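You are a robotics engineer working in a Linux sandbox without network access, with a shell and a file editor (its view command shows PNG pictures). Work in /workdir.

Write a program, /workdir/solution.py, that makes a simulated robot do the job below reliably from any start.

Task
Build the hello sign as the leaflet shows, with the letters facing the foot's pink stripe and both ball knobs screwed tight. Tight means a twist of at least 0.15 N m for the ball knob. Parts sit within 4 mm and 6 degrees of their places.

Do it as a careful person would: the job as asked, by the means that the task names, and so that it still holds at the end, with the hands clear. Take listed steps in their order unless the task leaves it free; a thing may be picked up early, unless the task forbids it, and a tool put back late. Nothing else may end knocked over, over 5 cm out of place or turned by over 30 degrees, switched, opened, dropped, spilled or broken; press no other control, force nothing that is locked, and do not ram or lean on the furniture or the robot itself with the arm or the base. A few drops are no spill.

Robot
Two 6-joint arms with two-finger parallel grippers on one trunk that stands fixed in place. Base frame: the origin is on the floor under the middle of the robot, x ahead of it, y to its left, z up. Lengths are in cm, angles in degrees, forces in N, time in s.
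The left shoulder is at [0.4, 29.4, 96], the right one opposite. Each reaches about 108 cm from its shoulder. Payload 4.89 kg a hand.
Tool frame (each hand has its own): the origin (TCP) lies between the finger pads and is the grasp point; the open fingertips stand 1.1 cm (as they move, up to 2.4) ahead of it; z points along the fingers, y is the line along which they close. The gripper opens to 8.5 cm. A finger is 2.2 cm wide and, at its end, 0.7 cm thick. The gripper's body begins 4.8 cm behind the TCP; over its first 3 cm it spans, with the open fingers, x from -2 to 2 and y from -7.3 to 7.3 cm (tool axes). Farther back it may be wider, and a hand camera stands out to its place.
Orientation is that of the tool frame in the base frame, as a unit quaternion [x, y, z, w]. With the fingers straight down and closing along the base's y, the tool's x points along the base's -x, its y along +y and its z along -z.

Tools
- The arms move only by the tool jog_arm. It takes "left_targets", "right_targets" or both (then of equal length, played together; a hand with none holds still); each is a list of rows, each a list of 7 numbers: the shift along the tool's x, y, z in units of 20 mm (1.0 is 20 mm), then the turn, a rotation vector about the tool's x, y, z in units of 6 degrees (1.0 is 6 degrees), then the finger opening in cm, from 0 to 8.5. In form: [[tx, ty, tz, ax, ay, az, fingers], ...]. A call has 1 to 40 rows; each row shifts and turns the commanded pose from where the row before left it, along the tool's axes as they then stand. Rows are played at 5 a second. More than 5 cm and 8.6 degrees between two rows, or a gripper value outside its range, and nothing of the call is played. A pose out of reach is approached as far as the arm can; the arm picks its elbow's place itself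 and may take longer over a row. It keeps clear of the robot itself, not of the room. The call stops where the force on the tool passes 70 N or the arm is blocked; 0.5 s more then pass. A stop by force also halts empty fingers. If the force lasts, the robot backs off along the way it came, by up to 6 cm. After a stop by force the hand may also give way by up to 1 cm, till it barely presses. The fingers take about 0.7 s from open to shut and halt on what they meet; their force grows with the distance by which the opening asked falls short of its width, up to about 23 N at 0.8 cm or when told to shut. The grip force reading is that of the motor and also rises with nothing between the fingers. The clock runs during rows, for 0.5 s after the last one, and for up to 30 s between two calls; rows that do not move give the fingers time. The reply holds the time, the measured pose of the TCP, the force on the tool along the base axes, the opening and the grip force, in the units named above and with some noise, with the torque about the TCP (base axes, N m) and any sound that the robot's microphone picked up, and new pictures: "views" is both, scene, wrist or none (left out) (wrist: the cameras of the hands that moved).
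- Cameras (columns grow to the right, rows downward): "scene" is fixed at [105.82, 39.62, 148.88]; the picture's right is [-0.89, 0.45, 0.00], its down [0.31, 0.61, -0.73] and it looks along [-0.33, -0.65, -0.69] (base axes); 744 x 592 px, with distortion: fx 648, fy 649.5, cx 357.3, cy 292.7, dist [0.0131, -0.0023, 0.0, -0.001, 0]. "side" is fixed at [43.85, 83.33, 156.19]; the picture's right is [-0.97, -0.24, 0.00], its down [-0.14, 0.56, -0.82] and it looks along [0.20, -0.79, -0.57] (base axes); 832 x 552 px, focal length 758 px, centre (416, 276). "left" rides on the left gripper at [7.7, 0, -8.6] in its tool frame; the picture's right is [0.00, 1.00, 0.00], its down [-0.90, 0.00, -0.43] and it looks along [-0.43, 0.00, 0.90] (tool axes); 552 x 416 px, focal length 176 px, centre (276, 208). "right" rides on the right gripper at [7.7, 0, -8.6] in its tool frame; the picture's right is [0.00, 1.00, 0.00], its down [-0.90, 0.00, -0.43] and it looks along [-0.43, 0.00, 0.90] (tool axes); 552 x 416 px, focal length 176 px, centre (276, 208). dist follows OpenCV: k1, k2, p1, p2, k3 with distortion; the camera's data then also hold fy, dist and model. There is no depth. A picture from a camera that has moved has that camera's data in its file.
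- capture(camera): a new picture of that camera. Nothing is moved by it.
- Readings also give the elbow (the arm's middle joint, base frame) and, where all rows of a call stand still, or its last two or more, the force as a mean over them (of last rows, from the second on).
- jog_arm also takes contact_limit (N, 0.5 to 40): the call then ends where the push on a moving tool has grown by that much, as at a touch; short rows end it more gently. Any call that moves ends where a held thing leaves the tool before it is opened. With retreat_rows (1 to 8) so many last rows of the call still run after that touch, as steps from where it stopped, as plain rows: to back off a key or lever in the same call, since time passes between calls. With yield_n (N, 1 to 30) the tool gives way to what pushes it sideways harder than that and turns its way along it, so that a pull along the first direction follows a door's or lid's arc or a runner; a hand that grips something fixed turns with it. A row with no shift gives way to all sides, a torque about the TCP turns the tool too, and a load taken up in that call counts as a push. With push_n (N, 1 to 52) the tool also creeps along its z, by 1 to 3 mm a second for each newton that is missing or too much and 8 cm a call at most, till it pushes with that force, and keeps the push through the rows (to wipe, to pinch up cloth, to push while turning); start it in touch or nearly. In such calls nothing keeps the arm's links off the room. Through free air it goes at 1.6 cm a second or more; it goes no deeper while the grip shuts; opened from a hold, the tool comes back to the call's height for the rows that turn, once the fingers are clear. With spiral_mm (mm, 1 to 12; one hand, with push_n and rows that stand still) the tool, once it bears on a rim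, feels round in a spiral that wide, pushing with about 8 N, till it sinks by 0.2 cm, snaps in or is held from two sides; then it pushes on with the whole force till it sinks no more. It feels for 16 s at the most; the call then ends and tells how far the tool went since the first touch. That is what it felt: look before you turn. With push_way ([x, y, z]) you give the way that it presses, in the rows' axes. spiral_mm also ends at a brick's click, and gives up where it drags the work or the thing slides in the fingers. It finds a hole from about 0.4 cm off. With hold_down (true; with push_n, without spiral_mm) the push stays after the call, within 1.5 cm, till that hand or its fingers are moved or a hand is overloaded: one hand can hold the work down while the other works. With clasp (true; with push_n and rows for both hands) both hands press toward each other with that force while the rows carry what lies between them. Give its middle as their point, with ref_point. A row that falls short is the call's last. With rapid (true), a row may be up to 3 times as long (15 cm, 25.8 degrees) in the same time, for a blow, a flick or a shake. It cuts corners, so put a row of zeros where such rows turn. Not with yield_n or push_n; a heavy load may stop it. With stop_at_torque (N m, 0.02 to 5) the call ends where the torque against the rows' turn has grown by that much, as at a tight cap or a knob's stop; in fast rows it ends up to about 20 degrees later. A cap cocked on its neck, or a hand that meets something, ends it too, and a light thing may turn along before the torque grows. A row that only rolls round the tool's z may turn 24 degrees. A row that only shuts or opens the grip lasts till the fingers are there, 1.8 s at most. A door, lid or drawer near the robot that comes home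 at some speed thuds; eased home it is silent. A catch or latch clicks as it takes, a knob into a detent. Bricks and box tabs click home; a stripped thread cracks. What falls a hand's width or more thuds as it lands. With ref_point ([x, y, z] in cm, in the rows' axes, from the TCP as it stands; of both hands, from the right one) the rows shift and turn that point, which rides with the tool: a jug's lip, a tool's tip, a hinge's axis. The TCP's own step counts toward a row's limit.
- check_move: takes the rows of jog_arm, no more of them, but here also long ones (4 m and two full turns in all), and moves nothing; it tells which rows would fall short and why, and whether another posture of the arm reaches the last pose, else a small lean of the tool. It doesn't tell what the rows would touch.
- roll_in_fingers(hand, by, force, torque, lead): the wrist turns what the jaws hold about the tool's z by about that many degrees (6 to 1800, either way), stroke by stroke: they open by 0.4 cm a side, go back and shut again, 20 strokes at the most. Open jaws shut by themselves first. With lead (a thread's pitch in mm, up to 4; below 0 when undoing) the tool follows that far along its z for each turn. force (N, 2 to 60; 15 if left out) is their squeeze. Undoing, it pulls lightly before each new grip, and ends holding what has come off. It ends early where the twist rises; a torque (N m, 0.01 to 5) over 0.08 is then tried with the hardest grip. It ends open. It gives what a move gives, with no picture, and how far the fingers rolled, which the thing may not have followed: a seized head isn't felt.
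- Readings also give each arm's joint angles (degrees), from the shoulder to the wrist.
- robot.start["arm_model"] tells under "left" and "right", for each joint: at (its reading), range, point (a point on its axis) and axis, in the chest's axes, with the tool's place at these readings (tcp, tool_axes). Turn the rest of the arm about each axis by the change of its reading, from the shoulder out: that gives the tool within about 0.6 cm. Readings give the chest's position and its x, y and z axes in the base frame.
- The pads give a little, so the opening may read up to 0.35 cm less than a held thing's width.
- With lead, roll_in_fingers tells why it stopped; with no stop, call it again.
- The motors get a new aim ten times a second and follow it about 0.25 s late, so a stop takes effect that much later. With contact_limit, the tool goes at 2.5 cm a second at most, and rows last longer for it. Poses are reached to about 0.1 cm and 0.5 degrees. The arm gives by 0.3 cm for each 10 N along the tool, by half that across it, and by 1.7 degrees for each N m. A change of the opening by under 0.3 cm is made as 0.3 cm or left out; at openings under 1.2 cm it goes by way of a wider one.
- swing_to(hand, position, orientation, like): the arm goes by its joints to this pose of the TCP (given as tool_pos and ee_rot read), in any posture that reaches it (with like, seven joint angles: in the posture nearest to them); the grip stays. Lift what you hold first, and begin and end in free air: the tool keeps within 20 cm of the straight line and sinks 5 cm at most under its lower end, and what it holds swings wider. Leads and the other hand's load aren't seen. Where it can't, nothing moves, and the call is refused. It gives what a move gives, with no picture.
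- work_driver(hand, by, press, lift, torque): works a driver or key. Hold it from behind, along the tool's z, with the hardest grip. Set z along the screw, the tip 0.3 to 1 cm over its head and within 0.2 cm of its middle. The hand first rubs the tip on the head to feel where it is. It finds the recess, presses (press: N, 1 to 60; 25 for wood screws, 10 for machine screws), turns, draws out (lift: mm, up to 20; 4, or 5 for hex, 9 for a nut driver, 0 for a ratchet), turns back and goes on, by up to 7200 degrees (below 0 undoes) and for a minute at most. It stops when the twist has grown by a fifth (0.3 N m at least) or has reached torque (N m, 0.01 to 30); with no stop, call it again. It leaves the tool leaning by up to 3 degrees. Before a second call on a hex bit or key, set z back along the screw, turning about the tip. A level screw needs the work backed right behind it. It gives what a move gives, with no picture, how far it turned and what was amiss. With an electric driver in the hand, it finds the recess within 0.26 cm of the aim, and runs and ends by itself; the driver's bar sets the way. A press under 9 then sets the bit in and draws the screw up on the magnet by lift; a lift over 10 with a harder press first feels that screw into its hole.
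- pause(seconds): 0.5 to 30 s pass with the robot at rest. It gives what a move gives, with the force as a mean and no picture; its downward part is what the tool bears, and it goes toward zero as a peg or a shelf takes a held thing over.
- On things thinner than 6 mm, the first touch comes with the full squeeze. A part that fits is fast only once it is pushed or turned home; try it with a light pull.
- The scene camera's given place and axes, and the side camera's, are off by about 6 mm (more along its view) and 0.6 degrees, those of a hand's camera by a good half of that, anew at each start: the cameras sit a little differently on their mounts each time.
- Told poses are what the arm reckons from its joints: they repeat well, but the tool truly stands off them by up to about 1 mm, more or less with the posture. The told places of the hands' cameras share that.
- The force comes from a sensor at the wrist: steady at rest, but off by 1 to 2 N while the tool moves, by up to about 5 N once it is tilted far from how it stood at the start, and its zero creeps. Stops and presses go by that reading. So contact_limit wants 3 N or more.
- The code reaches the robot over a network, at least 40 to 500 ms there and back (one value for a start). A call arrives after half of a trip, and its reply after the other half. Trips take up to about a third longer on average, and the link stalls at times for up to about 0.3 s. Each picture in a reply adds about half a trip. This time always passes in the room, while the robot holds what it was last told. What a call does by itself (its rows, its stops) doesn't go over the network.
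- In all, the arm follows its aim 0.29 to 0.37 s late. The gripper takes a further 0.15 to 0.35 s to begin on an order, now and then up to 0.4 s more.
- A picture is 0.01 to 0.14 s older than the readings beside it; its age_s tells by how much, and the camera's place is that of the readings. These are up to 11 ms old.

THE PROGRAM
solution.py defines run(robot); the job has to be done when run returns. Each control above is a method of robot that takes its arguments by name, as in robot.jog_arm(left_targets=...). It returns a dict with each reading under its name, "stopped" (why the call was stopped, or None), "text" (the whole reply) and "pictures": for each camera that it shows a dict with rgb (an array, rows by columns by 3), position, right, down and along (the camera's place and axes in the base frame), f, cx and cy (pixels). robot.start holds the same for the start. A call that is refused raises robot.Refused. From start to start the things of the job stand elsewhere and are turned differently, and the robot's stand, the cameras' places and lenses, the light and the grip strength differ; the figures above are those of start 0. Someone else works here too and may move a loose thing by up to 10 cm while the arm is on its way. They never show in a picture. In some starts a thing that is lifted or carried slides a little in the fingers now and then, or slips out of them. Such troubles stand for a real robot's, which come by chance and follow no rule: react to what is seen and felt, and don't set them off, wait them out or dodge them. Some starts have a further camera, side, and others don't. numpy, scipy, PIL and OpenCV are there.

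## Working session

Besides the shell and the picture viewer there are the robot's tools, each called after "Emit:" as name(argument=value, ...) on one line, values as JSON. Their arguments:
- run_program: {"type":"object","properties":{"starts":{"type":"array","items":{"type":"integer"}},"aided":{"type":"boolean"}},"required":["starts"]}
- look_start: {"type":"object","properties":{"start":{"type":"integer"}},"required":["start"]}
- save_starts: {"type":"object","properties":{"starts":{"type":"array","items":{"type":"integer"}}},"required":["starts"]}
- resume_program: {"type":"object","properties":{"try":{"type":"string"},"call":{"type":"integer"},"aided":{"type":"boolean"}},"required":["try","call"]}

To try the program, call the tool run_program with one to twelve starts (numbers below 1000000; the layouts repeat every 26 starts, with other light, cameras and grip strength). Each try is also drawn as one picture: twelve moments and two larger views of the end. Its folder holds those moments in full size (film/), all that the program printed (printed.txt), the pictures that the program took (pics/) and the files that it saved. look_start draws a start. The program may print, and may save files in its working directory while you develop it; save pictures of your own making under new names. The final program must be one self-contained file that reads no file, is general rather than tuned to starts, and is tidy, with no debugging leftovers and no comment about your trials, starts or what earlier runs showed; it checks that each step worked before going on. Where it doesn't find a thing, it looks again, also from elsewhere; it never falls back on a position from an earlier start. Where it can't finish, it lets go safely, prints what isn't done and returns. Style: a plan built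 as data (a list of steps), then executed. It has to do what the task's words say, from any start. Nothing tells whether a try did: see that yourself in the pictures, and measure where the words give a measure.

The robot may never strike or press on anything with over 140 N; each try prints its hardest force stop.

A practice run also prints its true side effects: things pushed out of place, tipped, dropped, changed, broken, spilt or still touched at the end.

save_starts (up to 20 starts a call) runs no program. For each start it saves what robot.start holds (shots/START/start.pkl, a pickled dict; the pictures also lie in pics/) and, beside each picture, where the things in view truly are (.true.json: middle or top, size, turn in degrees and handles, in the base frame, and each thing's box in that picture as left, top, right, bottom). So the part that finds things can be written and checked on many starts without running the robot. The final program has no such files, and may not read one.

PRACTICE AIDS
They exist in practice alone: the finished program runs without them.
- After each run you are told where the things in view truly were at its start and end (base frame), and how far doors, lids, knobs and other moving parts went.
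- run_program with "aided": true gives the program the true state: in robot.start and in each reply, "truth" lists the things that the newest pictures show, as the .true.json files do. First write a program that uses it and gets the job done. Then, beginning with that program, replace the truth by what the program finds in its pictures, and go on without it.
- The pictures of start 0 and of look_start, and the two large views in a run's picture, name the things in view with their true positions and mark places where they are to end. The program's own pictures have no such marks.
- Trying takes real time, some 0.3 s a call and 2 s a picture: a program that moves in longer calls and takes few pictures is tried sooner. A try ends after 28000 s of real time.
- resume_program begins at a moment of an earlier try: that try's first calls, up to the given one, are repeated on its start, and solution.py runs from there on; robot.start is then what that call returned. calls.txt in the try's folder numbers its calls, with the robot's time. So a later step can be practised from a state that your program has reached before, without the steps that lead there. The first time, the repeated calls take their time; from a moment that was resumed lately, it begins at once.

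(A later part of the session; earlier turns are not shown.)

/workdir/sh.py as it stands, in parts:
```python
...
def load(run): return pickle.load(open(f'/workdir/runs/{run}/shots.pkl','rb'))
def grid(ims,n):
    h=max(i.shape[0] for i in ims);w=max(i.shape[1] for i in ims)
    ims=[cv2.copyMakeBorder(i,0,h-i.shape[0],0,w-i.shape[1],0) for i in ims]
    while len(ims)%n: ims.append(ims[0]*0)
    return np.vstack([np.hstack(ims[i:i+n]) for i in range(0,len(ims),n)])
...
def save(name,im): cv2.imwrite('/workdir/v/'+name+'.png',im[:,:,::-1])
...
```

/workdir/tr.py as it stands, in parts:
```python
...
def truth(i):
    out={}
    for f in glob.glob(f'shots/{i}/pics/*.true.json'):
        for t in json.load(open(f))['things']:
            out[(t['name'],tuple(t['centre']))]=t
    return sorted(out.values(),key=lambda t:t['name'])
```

```bash
cd /workdir && cat dev/x_truth.py dev/x_lab.py dev/x8.py dev/x7.py sh.py tr.py mk.sh
```

```text
# ---------------------------------------------------------------- dev only
import pickle, time
np.set_printoptions(precision=2,suppress=True,linewidth=170)
TULIPS={15.4:tulip(15.4),12.9:tulip(12.9),10.4:tulip(10.4)}
def from_truth(t):
    n=t['name'];c=np.array(t['centre'],float);Y_=turn(Z,t['yaw']);P=pose(c)@Y_;tilt=t['tilt']
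    if n=='sign foot':return FOOT,P@shift(z=-2)
    if n=='tulip block':return BLOCK,P@shift(z=-1.6)
    if n=="tile holder":return HOLDER,P@shift(z=-1.1)@turn(Z,90)
    if n=='grooved post':return POST,P@turn(X,90 if tilt>45 else 0)@shift(z=-12.35)
    if n=='letter tile':return TILE,P@turn(X,-90 if tilt>45 else 0)@shift(y=.1)
    if n=='top rail':return RAIL,P
    if n=='heart topper':return HEART,P@shift(z=-2.25)
    if n=='wooden tulip':return TULIPS[t['size'][2]],P@shift(z=-t['size'][2]/2)
    if n=='ball knob':return KNOB,P@turn(Y,-tilt)@shift(z=.27)
    return None,None
class Logged:
    def __init__(s,robot):s._r=robot;s.start=robot.start;s.Refused=robot.Refused;s._n=0;s._f=open('log.txt','w')
    def __getattr__(s,name):
        def call(**kw):
            r=getattr(s._r,name)(**kw);s._n+=1
            h='left' if 'left_targets' in kw or kw.get('hand')=='left' else 'right'
            import traceback;who='<'.join(f.name for f in traceback.extract_stack()[-2:-7:-1])
            print(s._n,name,who,len(kw.get(h+'_targets',[])),{k:v for k,v in kw.items() if 'targets' not in k and k!='views'},r.get('t'),r.get(h+'_tool_pos'),r.get(h+'_contact_force'),r.get(h+'_finger_gap'),r.get('stopped'),[l for l in r['text'].split('\n') if 'sound' in l or 'hardest' in l],file=s._f,flush=True)
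            return r
        return call
ROOM=pose([60.3,-62.3,74])
def fixed_boxes():
    leaf=pose([101.2,-33.5,74])@turn(Z,-4)@turn(Y,30)
    return Boxes.joined([Boxes.spanning((0,70,0,200,-5,0),(-100,100,-22,-2,-74,120),(66,90,-10,200,0,120),(8,34,85,120,0,4),(38,60,73,110,0,25)).at(ROOM),
        Boxes.spanning((-.3,8,-21.5,21.5,0,30.5)).at(leaf),Boxes.spanning((-20,30,20,70,70,150))])
class Lab:
    def __init__(s,robot):
        robot=Logged(robot);s.robot=robot;s.arm=Arm(robot,'right');s.pl=Planner(s.arm.linkage);s.fixed=fixed_boxes();s.shots=[];s.paths=[]
        s.parts=[]
    def load(s,tr):
        for t in tr:
            k,P=from_truth(t)
            if k:s.parts.append([k,P,t])
    def of(s,name):return [p for p in s.parts if p[0].name==name]
    def obst(s,without=None):return Boxes.joined([s.fixed]+[p[0].boxes.at(p[1]) for p in s.parts if p is not without])
    def travel(s,T,without=None,load=None):
        q,ok=s.arm.linkage.solve(T);assert ok
        t=time.time();path=s.pl.path(s.arm.joints,q,max(s.arm.gap,0),s.obst(without),load)
        s.paths.append((s.arm.joints,q,s.arm.gap,vars(s.obst(without)),load and vars(load),path,time.time()-t));pickle.dump(s.paths,open('paths.pkl','wb'))
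        assert path is not None
        s.arm.follow(path);s.arm.settle(T)
    def cap(s,name,cam='right'):
        r=s.robot.capture(camera=cam);s.shots.append(dict(name=name,cam=cam,pic=r['pictures'][cam],r=dict(s.arm.reading,pictures=None,truth=r.get('truth'))));pickle.dump(s.shots,open('shots.pkl','wb'));return r
    def tell(s,tag,name,near):
        out=[t for c in ('scene','side') for t in s.robot.capture(camera=c)['truth'] if t['name']==name]
        t=min(out,key=lambda t:np.linalg.norm(np.array(t['centre'])-near),default=None)
        print('   ',tag,t and (t['centre'],t['yaw'],t['tilt'],t['foot_top_z']));return t
    def spots(s,p):
        k=p[0];ob=s.obst(p);ob=ob.only(slice(1,None))
        xy=np.array([(x,y,0) for x in np.arange(11,36,3.) for y in np.arange(15,80,3.)]);P=carry(ROOM,xy)
        d=ob.distances(P+Z*2).min(1);d=np.minimum(d,7)-np.maximum(np.linalg.norm((P-s.arm.linkage.base)[:,:2],axis=1)-82,0)*.5
        out=[]
        for i in np.argsort(-d)[:6]:
            for r in k.rests:
                for a in ([0] if k is KNOB and r[2,2]>.9 else range(0,360,30)):
                    T=pose(P[i])@turn(Z,a)@r;b=k.boxes.at(T)
                    if clearance(b.frames[None],b.halves,ob,2)[0]>1.2 and b.corners()[:,0].min()>65:out.append(Stance(T))
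        return out
    def say(s,tag):
        a=s.arm;print(tag,a.tool[:3,3],'F',a.force,'gap',a.gap,'t',a.reading['t'],(a.reading['stopped'] or '')[:20])
    def take(s,p,m,rise):
        k=p[0];G=k.grasps.tools[m.grasp];w=k.grasps.widths[m.grasp];T=m.source@G;a=s.arm
        a.grip(min(w+PLAY+m.wider,8.5));s.travel(T@shift(z=-RUN_IN));s.cap('pre')
        assert not a.line(T,contact_limit=8);a.settle(T);a.grip(0);s.say('took '+k.name);assert abs(a.gap-w)<.25
        a.line(shift(z=rise)@T);return G
    def move(s,p,goals,rise0=1.,extra=[]):
        while True:
            t=time.time();ms=s.pl.moves(p[0],Stance(p[1],rise0),goals,lambda:extra+s.spots(p),s.obst(p));m=ms[0]
            print(p[0].name,'moves',len(ms),'cost',m.cost,'last',m.last,'plan s',time.time()-t,'tool z',(m.source@p[0].grasps.tools[m.grasp])[:3,2],(m.target@p[0].grasps.tools[m.grasp])[:3,2])
            G=s.take(p,m,rise0);T=m.target@G;a=s.arm
            try:
                s.travel(shift(z=m.stance.rise)@T,p,p[0].boxes.at(inverse(G)));s.cap('above')
            except Trouble as e:
                print('TROUBLE',e);assert 'left the tool' in str(e);a.stay(8);a.line(shift(z=6)@a.tool);others=[o for o in s.parts if o is not p]
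                c=[from_truth(t) for t in all_truth(s.robot)+s.cap('lost')['truth'] if t['name']==p[2]['name']]
                p[1]=max((P for k,P in c),key=lambda P:min(apart(P,o[1])[0] for o in others));print(p[1]);rise0=1.;continue
            if m.last:p[1]=m.target;return T,p[0].grasps.widths[m.grasp]
            s.lower(T,p[0].grasps.widths[m.grasp]);p[1]=m.target;rise0=m.stance.rise
    def lower(s,T,w,limit=4,release=True):
        a=s.arm;a.line(shift(z=-.15)@T,.5,contact_limit=limit);s.say('lowered, short by %.2f'%(a.tool[2,3]-T[2,3]))
        assert a.tool[2,3]-T[2,3]<1
        if release:s.release(w)
    def release(s,w):
        a=s.arm;a.grip(min(w+PLAY,8.5));a.line(a.tool@shift(z=-RUN_IN))
def all_truth(robot):
    out={}
    for c in ('scene','side'):
        for t in robot.capture(camera=c)['truth']:out[(t['name'],tuple(t['centre']))]=t
    return list(out.values())
def scan(s,T0,ex,ey,offs,depth=.9,limit=3):
    a=s.arm;out=[]
    for dx,dy in offs:
        T=pose(dx*ex+dy*ey)@T0;a.line(T);a.settle(T)
        a.line(shift(z=-depth)@T,.15,contact_limit=limit);d=T[2,3]-a.tool[2,3];out.append(d)
        a.line(shift(z=d)@a.tool)
    return np.array(out)
def hop(s,T,entry,ex,ey,offs,probe=.8,limit=3,name=''):
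    a=s.arm
    for dx,dy in offs:
        A=pose(dx*ex+dy*ey+Z*(entry+.4))@T;a.line(A);a.settle(A)
        a.line(shift(z=-.4-probe)@A,.15,contact_limit=limit);d=A[2,3]-.4-a.tool[2,3];print('  hop',name,dx,dy,'in by %.2f'%d,a.force)
        if d>probe*.6:return pose(dx*ex+dy*ey)@T
        a.line(shift(z=d+.4)@a.tool)
    raise Trouble('no way in')
def setup(robot):
    s=Lab(robot);a=s.arm;a.opening=0 if a.read('grasp_force')>10 else a.gap
    import json
    tr=[{"name":"sign foot","centre":[81,-16.6,76],"yaw":12,"tilt":0},{"name":"tile holder","centre":[77.5,-4,75.1],"yaw":-90,"tilt":0},{"name":"tulip block","centre":[67.4,-44,75.6],"yaw":-82,"tilt":0},
     {"name":"top rail","centre":[86.7,-31.2,74.6],"yaw":79,"tilt":0},{"name":"heart topper","centre":[68.5,-52.1,78.3],"yaw":-82,"tilt":0},
     {"name":"grooved post","centre":[85,-15.8,86.95],"yaw":-168,"tilt":0},{"name":"grooved post","centre":[77.1,-17.4,86.95],"yaw":12,"tilt":0},
     {"name":"ball knob","centre":[75.7,-49.8,75.3],"yaw":100,"tilt":75},{"name":"ball knob","centre":[74.7,-42.3,75.3],"yaw":-10,"tilt":75}]
    tr+=[{"name":"letter tile","centre":[x,y,75.9],"yaw":w,"tilt":0} for x,y,w in[(64.5,-18,99),(67.3,-27.7,105),(71.3,6.8,-150),(80.2,-28.1,-84),(74.1,12.6,170)]]
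    tr+=[{"name":"wooden tulip","centre":c,"yaw":0,"tilt":0,"size":[0,0,l]} for c,l in[([66.3,-35.6,79.8],10.4),([67,-41.1,81.05],12.9),([67.9,-46.5,82.3],15.4)]]
    s.load(tr);return s,a,s.of('foot')[0][1]
CROSS=[(0,0),(0,.15),(0,-.15),(.15,0),(-.15,0),(0,.3),(0,-.3)]
def setup2(robot):
    s,a,F=setup(robot)
    for i,p in enumerate(s.of('tile')):p[1]=F@shift(z=5.9+3.8*i)
    s.of('rail')[0][1]=F@shift(z=23.7);return s,a,F
def run(robot):
    s,a,F=setup2(robot);ex,ey=F[:3,0],F[:3,1]
    s.of('knob')[1][1]=F@shift(4.35,0,26.2);a.line(shift(z=5)@a.tool)
    for p,(x,y) in zip(s.of('tulip'),[(-8,-2.1),(8,0),(-8,2.1)]):
        T,w=s.move(p,[Stance(F@shift(x,y,.6),4.2)],rise0=3.4);s.tell('tulip','wooden tulip',p[1][:3,3]+8*Z)
        T=hop(s,T,3.4,ex,ey,CROSS);a.line(shift(z=-.2)@T,.4,contact_limit=4);s.say('down %.2f'%(a.tool[2,3]-T[2,3]));s.release(w);s.tell('tulip','wooden tulip',p[1][:3,3]+5*Z);s.cap('after')
    p=s.of('heart')[0]
    T,w=s.move(p,[Stance(F@shift(z=23.2),2.)],rise0=2);s.tell('heart','heart topper',p[1][:3,3])
    T=hop(s,T,1.1,ex,ey,CROSS,probe=.6);a.line(shift(z=-.3)@T,.2,contact_limit=4);s.say('down %.2f'%(a.tool[2,3]-T[2,3]));s.release(w);s.tell('heart','heart topper',p[1][:3,3]);s.cap('after')
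def run(robot):
    s=Lab(robot);left=Arm(robot,'left');q=left.joints;left.follow([q,np.array([q[0],-30,115,85,90,q[5]])]);q=left.joints;left.follow([q,np.array([0,-30,115,85,90,q[5]])])
    s.load(robot.start['truth']);s.parts.append([BLOCK,pose([67.4,-44,74])@turn(Z,-82),None]);F=s.of('foot')[0][1]
    seats=[F@shift(-4,0,.6),F@shift(4,0,.6)@turn(Z,180)]
    free=[0,1]
    p=s.of('tile')[2];T,w=s.move(p,[x for x in s.spots(p) if x.pose[2,2]>.9]);s.lower(T,w)
    for p in s.of('post'):
        T,w=s.move(p,[Stance(seats[i],4.2) for i in free],extra=[Stance(seats[i]@turn(Z,a),4.2,1.) for i in free for a in (0,180)])
        s.lower(T,w);free=[i for i in free if apart(seats[i],p[1])[0]>1];s.tell('post','grooved post',p[1][:3,3]+12*Z)
    for i,p in enumerate(s.of('tile')[:5]):
        zs=4+1.9+3.8*i;zr=max(zs,18.5 if i<1 else 16)
        T,w=s.move(p,[Stance(F@shift(z=zr),26-zr)])
        s.lower(T,w);p[1]=F@shift(z=zs);s.tell('tile','letter tile',p[1][:3,3]);s.cap('after')
import pickle,cv2,numpy as np,sys
def load(run): return pickle.load(open(f'/workdir/runs/{run}/shots.pkl','rb'))
def grid(ims,n):
    h=max(i.shape[0] for i in ims);w=max(i.shape[1] for i in ims)
    ims=[cv2.copyMakeBorder(i,0,h-i.shape[0],0,w-i.shape[1],0) for i in ims]
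    while len(ims)%n: ims.append(ims[0]*0)
    return np.vstack([np.hstack(ims[i:i+n]) for i in range(0,len(ims),n)])
def up(im,f): return cv2.resize(im,None,fx=f,fy=f,interpolation=cv2.INTER_CUBIC)
def save(name,im): cv2.imwrite('/workdir/v/'+name+'.png',im[:,:,::-1])
from scipy.spatial.transform import Rotation as Ro
def toolT(s,h):
    return None
def rect(pic,o,ex,ey,xr,yr,ppc=30,gridstep=1,gamma=.6):
    xs=np.arange(xr[0],xr[1],1/ppc);ys=np.arange(yr[0],yr[1],1/ppc)
    P=np.array(o,float)+xs[None,:,None]*np.array(ex,float)+ys[:,None,None]*np.array(ey,float)
    d=P-pic['position'];z=d@pic['along']
    u=d@pic['right']/z*pic['f']+pic['cx']-.5;v=d@pic['down']/z*pic.get('fy',pic['f'])+pic['cy']-.5
    im=cv2.remap(pic['rgb'],u.astype('f'),v.astype('f'),cv2.INTER_CUBIC)
    im=(255*(im/255.)**gamma).astype(np.uint8)
    if gridstep:
        ov=im.copy()
        for x in np.arange(np.ceil(xr[0]),xr[1],gridstep):
            c=int(round((x-xr[0])*ppc));cv2.line(ov,(c,0),(c,im.shape[0]),(0,255,255) if x else (0,255,0),1)
        for y in np.arange(np.ceil(yr[0]),yr[1],gridstep):
            c=int(round((y-yr[0])*ppc));cv2.line(ov,(0,c),(im.shape[1],c),(0,255,255) if y else (0,255,0),1)
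        im=cv2.addWeighted(im,.7,ov,.3,0)
        for x in np.arange(np.ceil(xr[0]),xr[1],gridstep): cv2.putText(im,'%g'%x,(int((x-xr[0])*ppc)+1,10),0,.35,(0,0,255),1)
        for y in np.arange(np.ceil(yr[0]),yr[1],gridstep): cv2.putText(im,'%g'%y,(1,int((y-yr[0])*ppc)-1),0,.35,(0,0,255),1)
    return im
import json,glob
def truth(i):
    out={}
    for f in glob.glob(f'shots/{i}/pics/*.true.json'):
        for t in json.load(open(f))['things']:
            out[(t['name'],tuple(t['centre']))]=t
    return sorted(out.values(),key=lambda t:t['name'])
#!/bin/bash
cd /workdir/dev; cat "$@" > ../solution.py
```

View /workdir/v/m0.png

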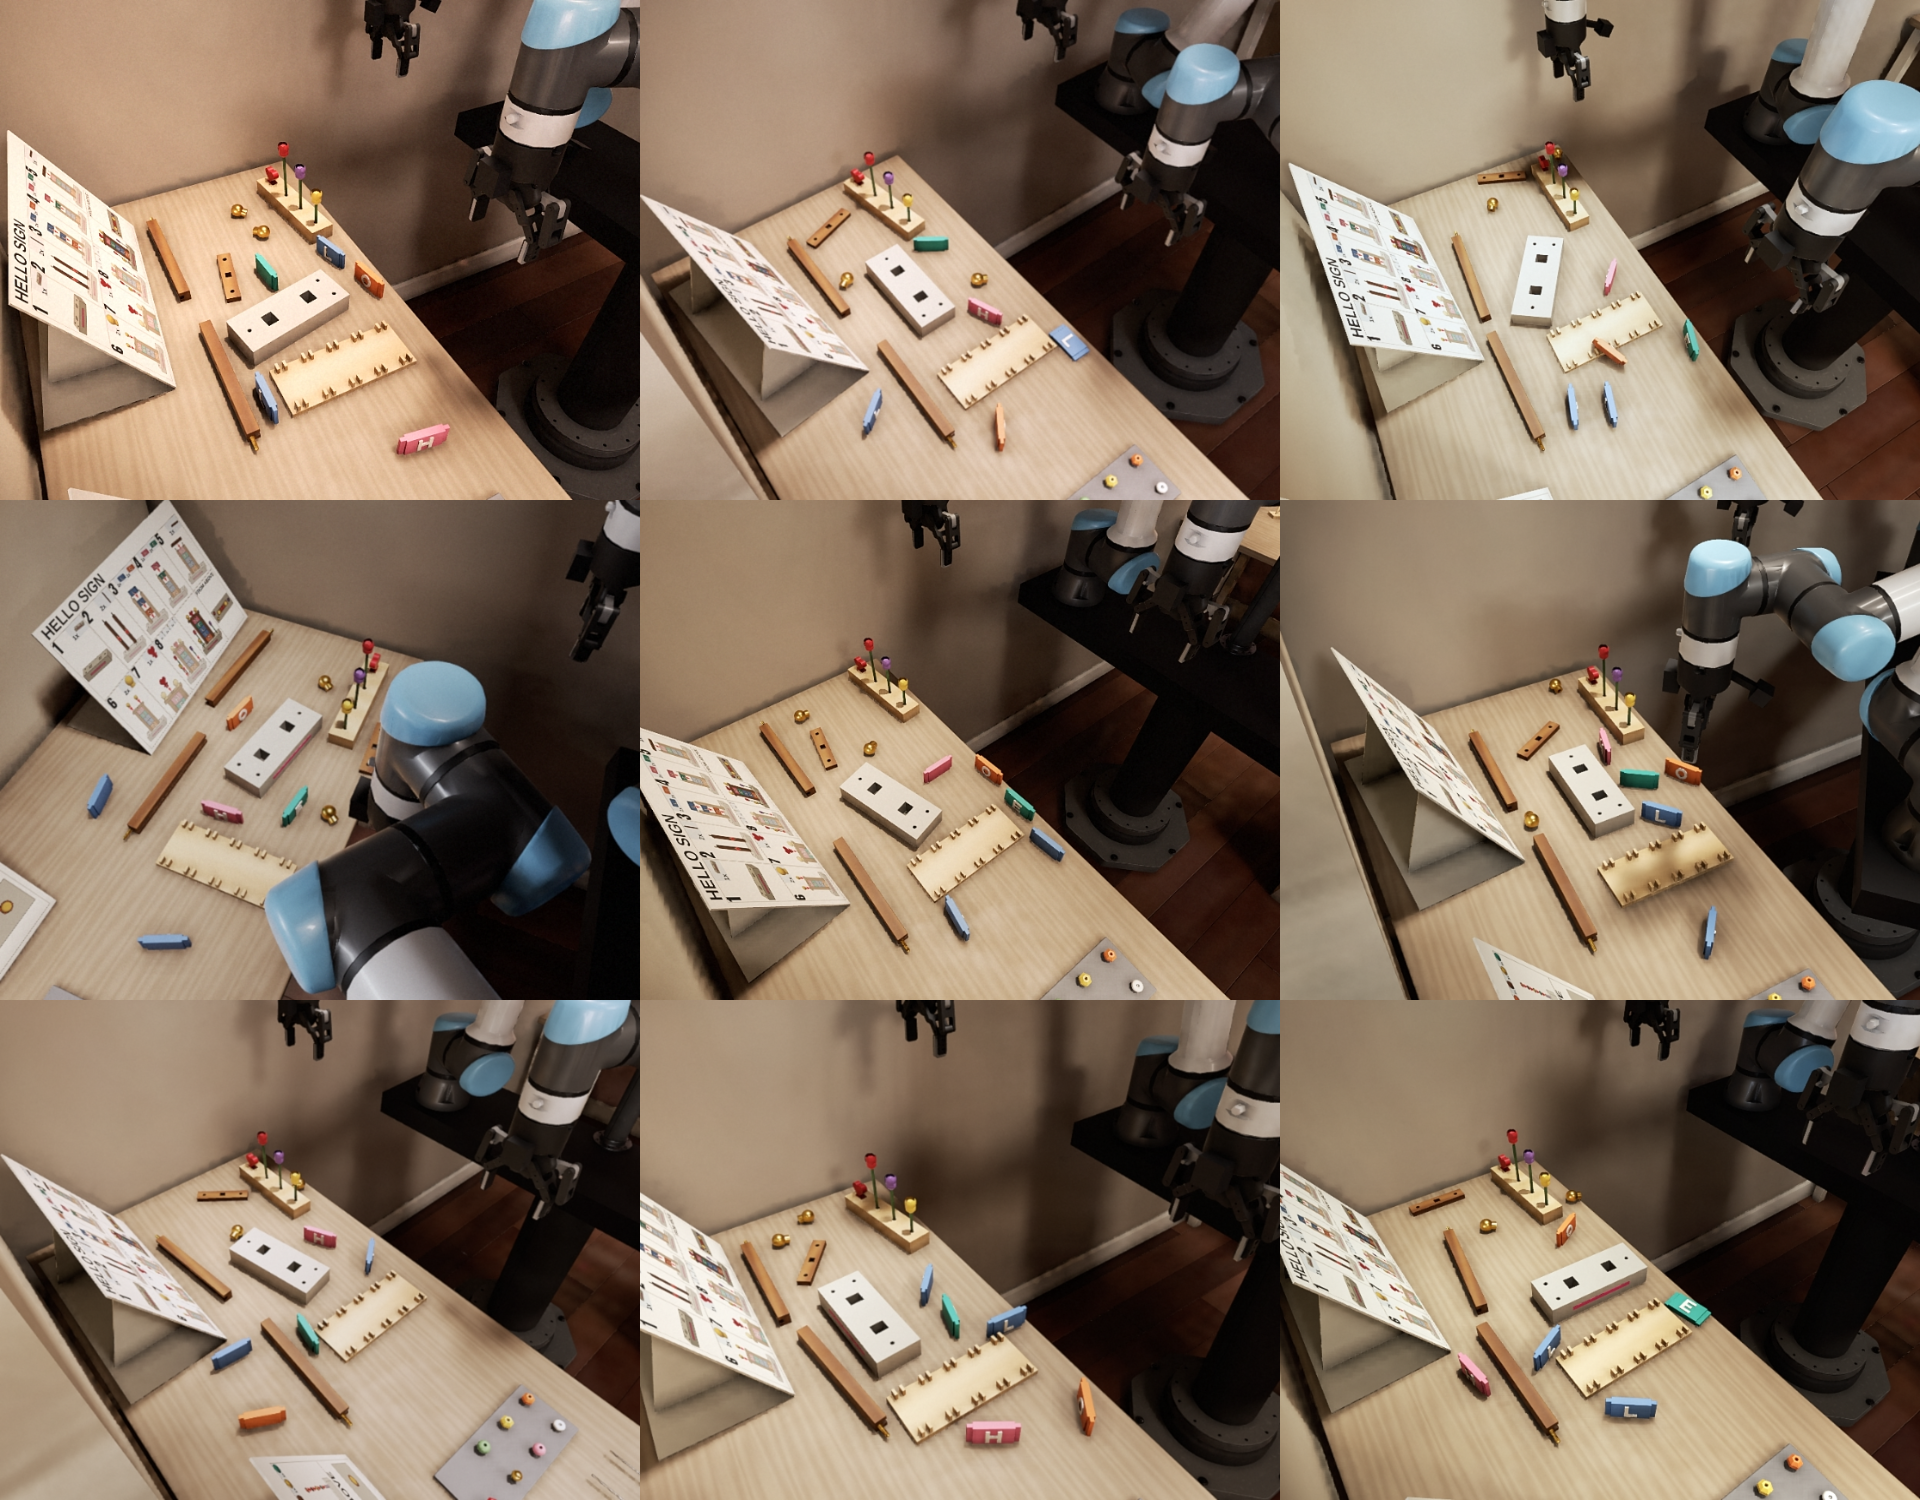

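```bash
cd /workdir && ls runs | tr '\n' ' '; ls runs/010_start26; ls shots/0 shots/0/pics; cat runs/010_start26/printed.txt | head -20; python3 -c "
import sh,pickle
s=sh.load('010_start26')
for x in s: print(x['name'],x['cam'],x['pic']['position'],x['pic']['along'],x['pic']['f'],x['pic'].keys())
st=pickle.load(open('shots/0/start.pkl','rb'));print(st.keys()); print({k:{a:b for a,b in v.items() if a!='rgb'} for k,v in st['pictures'].items()})
"
```

```text
003_start14 004_start0 005_start0 006_start0 007_start0 008_start0 010_start26 010_start27 010_start28 010_start29 010_start30 010_start31 010_start32 010_start33 010_start34 010_start35 010_start36 010_start37 011_start0 012_start0 013_start0 014_start0 015_start0 016_start0 017_start0 018_start0 019_start0 020_start0 021_start0 022_start0 023_start0 024_start0 025_start0 026_start0 calls.txt
film
film.png
pics
printed.txt
shots.pkl
solution.py
start.pkl
shots/0:
pics
start.pkl

shots/0/pics:
000_left.json
000_left.png
000_left.true.json
000_right.json
000_right.png
000_right.true.json
000_scene.json
000_scene.png
000_scene.true.json
000_side.json
000_side.png
000_side.true.json
scene scene [ 45.7   50.87 141.31] [ 0.2546 -0.7539 -0.6056] 689.8 dict_keys(['position', 'right', 'down', 'along', 'f', 'cx', 'cy', 'fy', 'dist', 'model', 'age_s', 'rgb'])
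v0 right [ 65.66 -18.13 112.64] [ 4.298e-01 -2.000e-04 -9.030e-01] 176.4 dict_keys(['position', 'right', 'down', 'along', 'f', 'cx', 'cy', 'age_s', 'rgb'])
v1 right [ 72.12 -25.68 109.68] [ 0.0711  0.4224 -0.9036] 176.4 dict_keys(['position', 'right', 'down', 'along', 'f', 'cx', 'cy', 'age_s', 'rgb'])
v2 right [ 72.05 -10.53 109.74] [ 0.0747 -0.4227 -0.9032] 176.4 dict_keys(['position', 'right', 'down', 'along', 'f', 'cx', 'cy', 'age_s', 'rgb'])
v3 right [ 65.69 -34.18 108.72] [ 0.4293  0.0029 -0.9032] 176.4 dict_keys(['position', 'right', 'down', 'along', 'f', 'cx', 'cy', 'age_s', 'rgb'])
v4 right [ 76.37 -32.09 103.27] [ 0.5758  0.0011 -0.8176] 176.4 dict_keys(['position', 'right', 'down', 'along', 'f', 'cx', 'cy', 'age_s', 'rgb'])
v5 right [ 76.28  -6.84 100.38] [ 0.6108 -0.2194 -0.7609] 176.4 dict_keys(['position', 'right', 'down', 'along', 'f', 'cx', 'cy', 'age_s', 'rgb'])
v6 right [ 61.58   1.89 106.68] [ 0.4327 -0.0018 -0.9015] 176.4 dict_keys(['position', 'right', 'down', 'along', 'f', 'cx', 'cy', 'age_s', 'rgb'])
v7 right [ 79.49  -5.05 101.24] [ 0.3706  0.4448 -0.8155] 176.4 dict_keys(['position', 'right', 'down', 'along', 'f', 'cx', 'cy', 'age_s', 'rgb'])
v8 right [ 68.62 -18.13  99.76] [ 0.4289  0.0014 -0.9034] 176.4 dict_keys(['position', 'right', 'down', 'along', 'f', 'cx', 'cy', 'age_s', 'rgb'])
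dict_keys(['stopped', 'text', 't', 'left_tool_pos', 'left_ee_rot', 'left_contact_force', 'left_wrist_torque', 'left_finger_gap', 'left_grasp_force', 'left_joint angles', 'left_elbow', 'right_tool_pos', 'right_ee_rot', 'right_contact_force', 'right_wrist_torque', 'right_finger_gap', 'right_grasp_force', 'right_joint angles', 'right_elbow', 'chest position', 'chest axes', 'pictures', 'arm_model'])
{'scene': {'position': array([105.82,  39.62, 148.88]), 'right': array([-0.8939,  0.4483,  0.    ]), 'down': array([ 0.3073,  0.6126, -0.7282]), 'along': array([-0.3265, -0.6509, -0.6854]), 'f': 648.0, 'cx': 357.3, 'cy': 292.7, 'fy': 649.5, 'dist': array([ 0.0131, -0.0023,  0.    , -0.001 ,  0.    ]), 'model': 'radial', 'age_s': 0.025}, 'right': {'position': array([ 37.32, -46.45, 111.07]), 'right': array([ 2.2e-03,  1.0e+00, -7.0e-04]), 'down': array([ 0.9033, -0.0016,  0.429 ]), 'along': array([ 0.429 , -0.0016, -0.9033]), 'f': 176.4, 'cx': 276.0, 'cy': 208.0, 'age_s': 0.032}, 'left': {'position': array([ 51.91,   3.21, 110.5 ]), 'right': array([ 1.8e-03,  1.0e+00, -8.0e-04]), 'down': array([ 0.9028, -0.0012,  0.4301]), 'along': array([ 0.4301, -0.0015, -0.9028]), 'f': 176.4, 'cx': 276.0, 'cy': 208.0, 'age_s': 0.047}, 'side': {'position': array([ 43.85,  83.33, 156.19]), 'right': array([-0.9696, -0.2447,  0.    ]), 'down': array([-0.1405,  0.5568, -0.8187]), 'along': array([ 0.2003, -0.7938, -0.5743]), 'f': 758.3, 'cx': 416.0, 'cy': 276.0, 'age_s': 0.022}}
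```

```bash
cd /workdir && python3 -c "
import sh
s=sh.load('010_start27')
sh.save('a',sh.grid([x['pic']['rgb'] for x in s[1:]],3))
"
```

```text
(no output)
```

View /workdir/v/a.png

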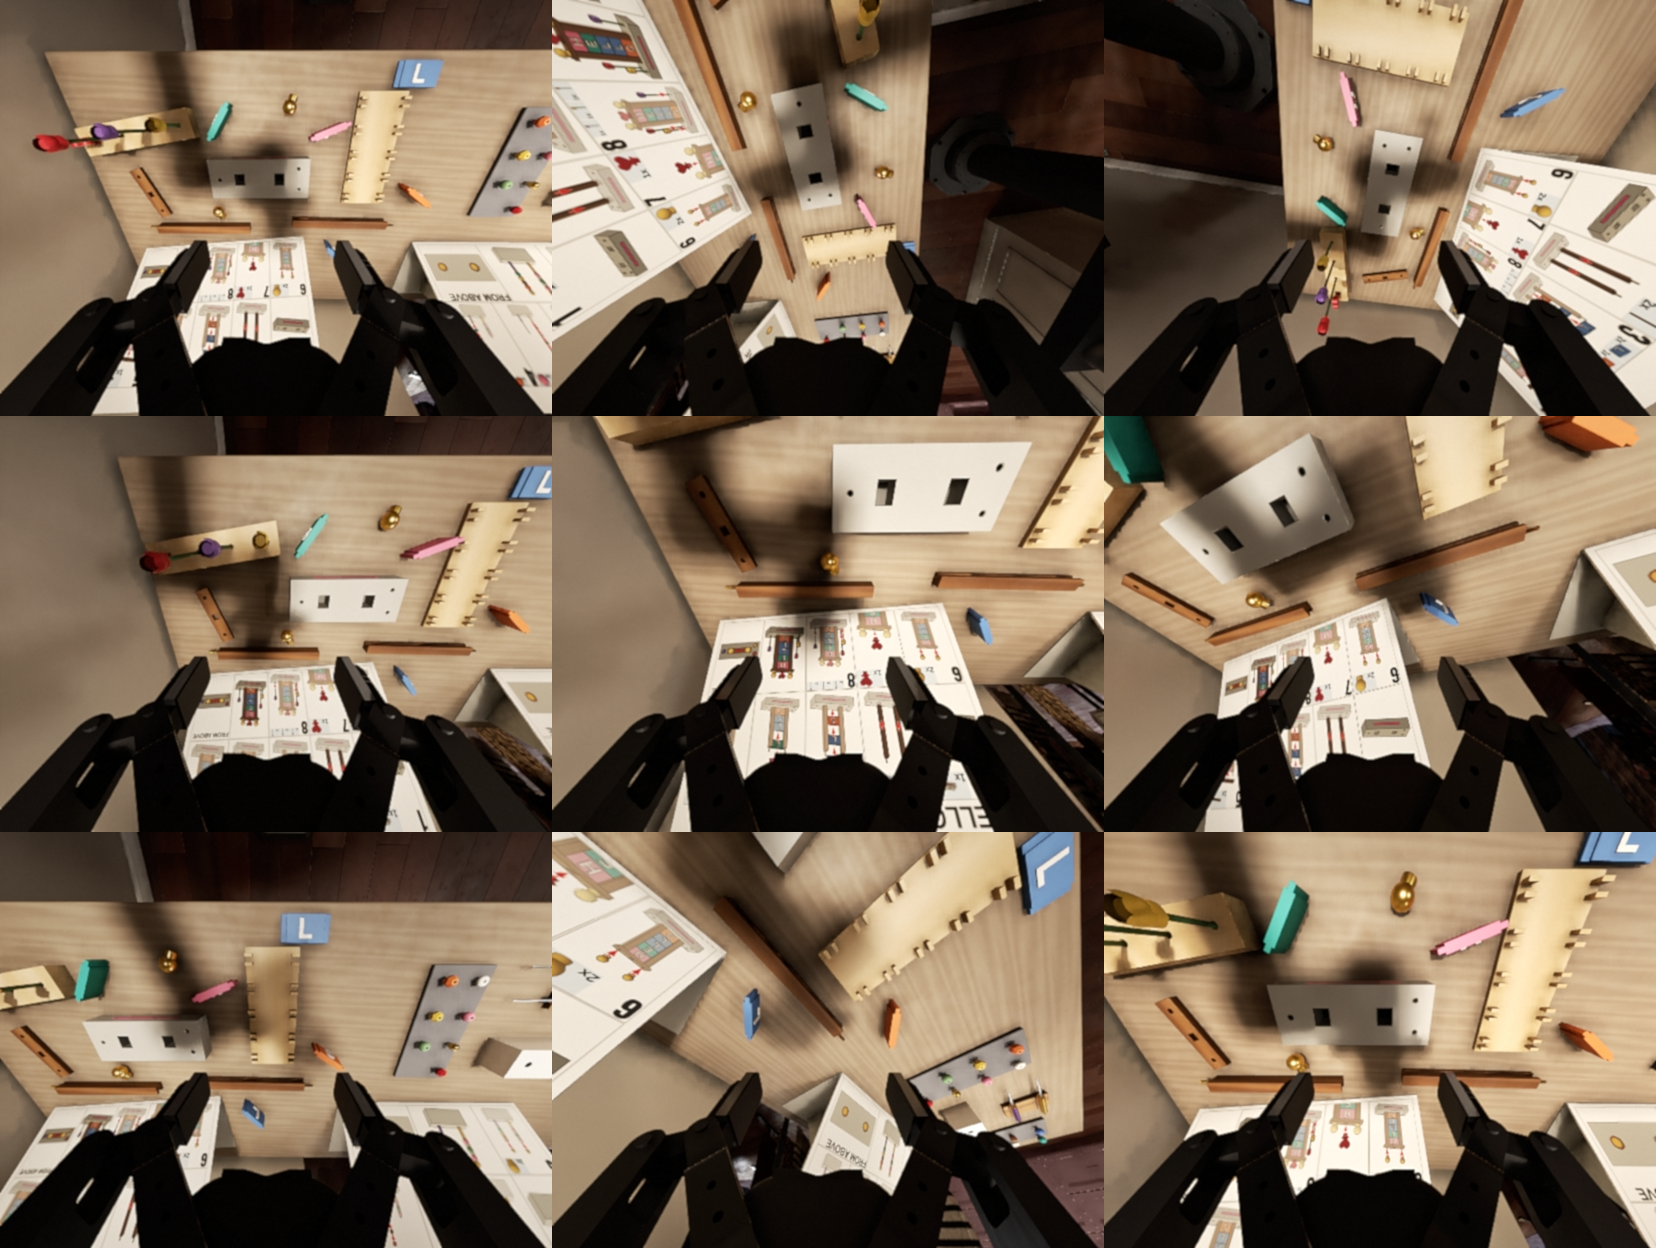

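```bash
cd /workdir && cat > t3.py <<'E'
import pickle,numpy as np,cv2,sh
def proj(pic,P):
    d=P-pic['position'];z=d@pic['along'];x=d@pic['right']/z;y=d@pic['down']/z
    k=pic.get('dist')
    if k is not None:
        r=x*x+y*y;s=1+r*(k[0]+r*(k[1]+r*k[4]));x,y=x*s+2*k[2]*x*y+k[3]*(r+2*x*x),y*s+k[2]*(r+2*y*y)+2*k[3]*x*y
    u=np.where(z>1,x*pic['f']+pic['cx']-.5,-9);v=y*pic.get('fy',pic['f'])+pic['cy']-.5
    return u.astype('f'),v.astype('f')
ims=[]
xs=np.arange(130,10,-.6);ys=np.arange(90,-100,-.6)
P=np.stack(np.broadcast_arrays(xs[:,None],ys[None],74.),-1)
for i in (3,5,18,21,22,9):
    st=pickle.load(open(f'shots/{i}/start.pkl','rb'))
    print(i,st['left_tool_pos'],st['right_tool_pos'],list(st['pictures']))
    for c in ('scene','left','right'):
        p=st['pictures'][c];ims.append(cv2.remap(p['rgb'],*proj(p,P),cv2.INTER_LINEAR))
sh.save('a',sh.grid(ims,6))
E
python3 t3.py
```

```text
3 [46.7, -8.19, 102.3] [32.78, -45.51, 110.57] ['scene', 'right', 'left', 'side']
5 [45.24, 52.04, 101.82] [47.22, 4.21, 108.9] ['scene', 'right', 'left', 'side']
18 [55.86, -4.38, 102.38] [30.86, -77.31, 103.19] ['scene', 'right', 'left', 'side']
21 [44.71, 50.32, 107.05] [47.38, 2.14, 110.62] ['scene', 'right', 'left', 'side']
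22 [45.72, 47.52, 105.83] [46.61, 8.68, 102.02] ['scene', 'right', 'left', 'side']
9 [55.93, 4.01, 103.91] [53.78, -42.84, 105.44] ['scene', 'right', 'left', 'side']
```

View /workdir/v/a.png

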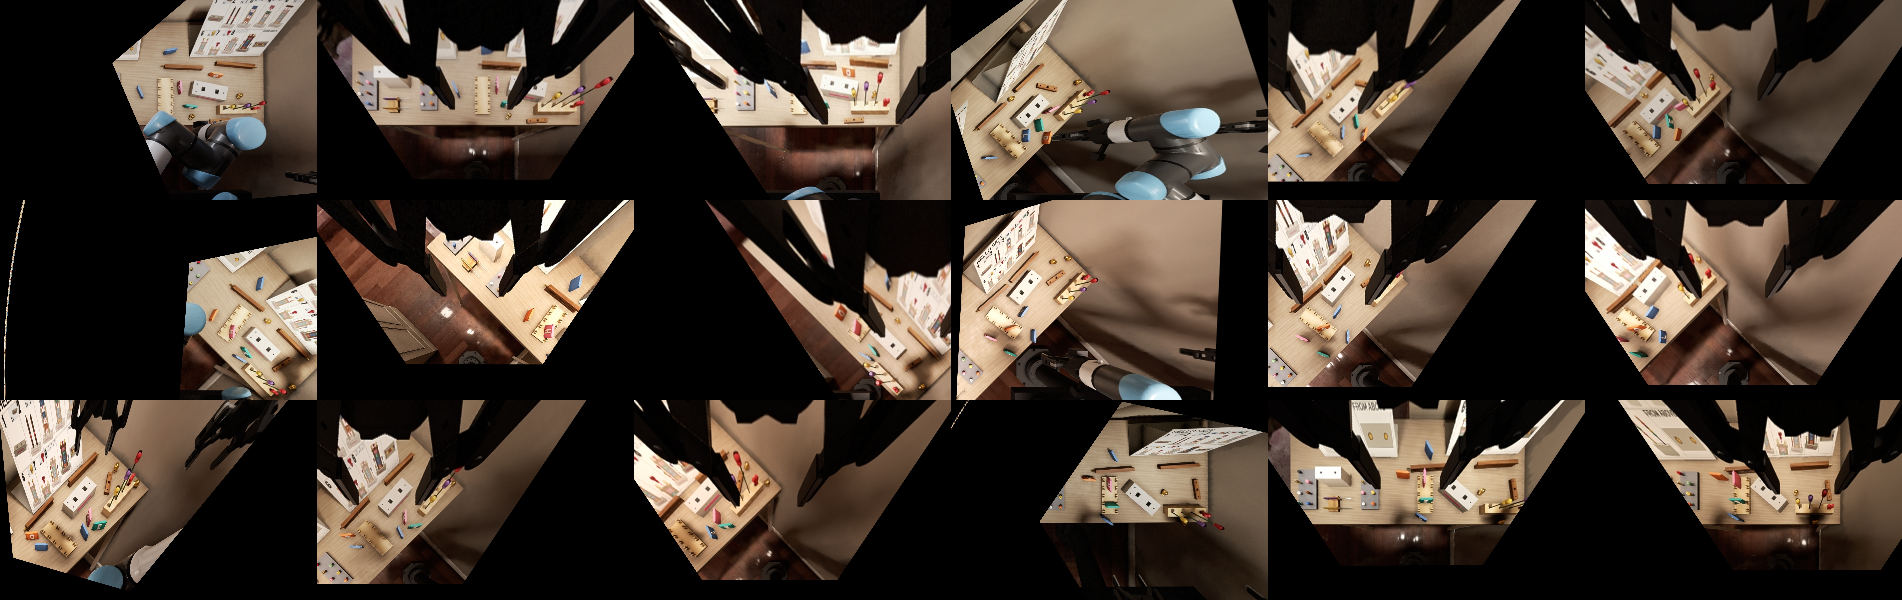

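```bash
cd /workdir && cat > t3.py <<'E'
import sh,glob,numpy as np
for r in ('018_start0','023_start0','025_start0','026_start0','014_start0'):
    s=sh.load(r);print(r,[x['name'] for x in s])
s=sh.load('018_start0');t=sh.load('026_start0');u=sh.load('025_start0');w=sh.load('014_start0')
ims=[x['pic']['rgb'][30:330,126:426] for x in w[:6]+s[:9]+t[:6]+u[:3]]
sh.save('a',sh.grid(ims,6))
from tr import truth
print(sorted({(t['name'],t['centre'][2]) for i in range(26) for t in truth(i)}))
E
python3 t3.py
```

```text
018_start0 ['pre', 'above', 'after', 'pre', 'above', 'after', 'pre', 'above', 'pre', 'above', 'after', 'pre', 'above', 'pre', 'above', 'after', 'pre', 'above', 'after', 'pre', 'above', 'after']
023_start0 ['pre', 'lost', 'pre', 'above', 'pre', 'above', 'pre', 'above', 'pre', 'above', 'pre', 'above', 'pre', 'above']
025_start0 ['k', 'k', 'k', 'k']
026_start0 ['pre', 'above', 'after', 'pre', 'above', 'after', 'pre', 'above', 'after', 'pre', 'above', 'after']
014_start0 ['pre', 'above', 'pre', 'above', 'pre', 'above', 'pre', 'above', 'pre']
[('ball knob', 75.2), ('ball knob', 75.3), ('grooved post', 75.2), ('heart topper', 78.3), ('hexagon bead', 76.3), ('letter tile', 74.7), ('letter tile', 75.9), ('letter tile', 76.8), ('letter tile', 76.9), ('sign foot', 76.0), ('tile holder', 75.1), ('top rail', 74.6), ('tulip block', 75.6), ('wooden tulip', 79.8), ('wooden tulip', 81.1), ('wooden tulip', 82.3)]
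```

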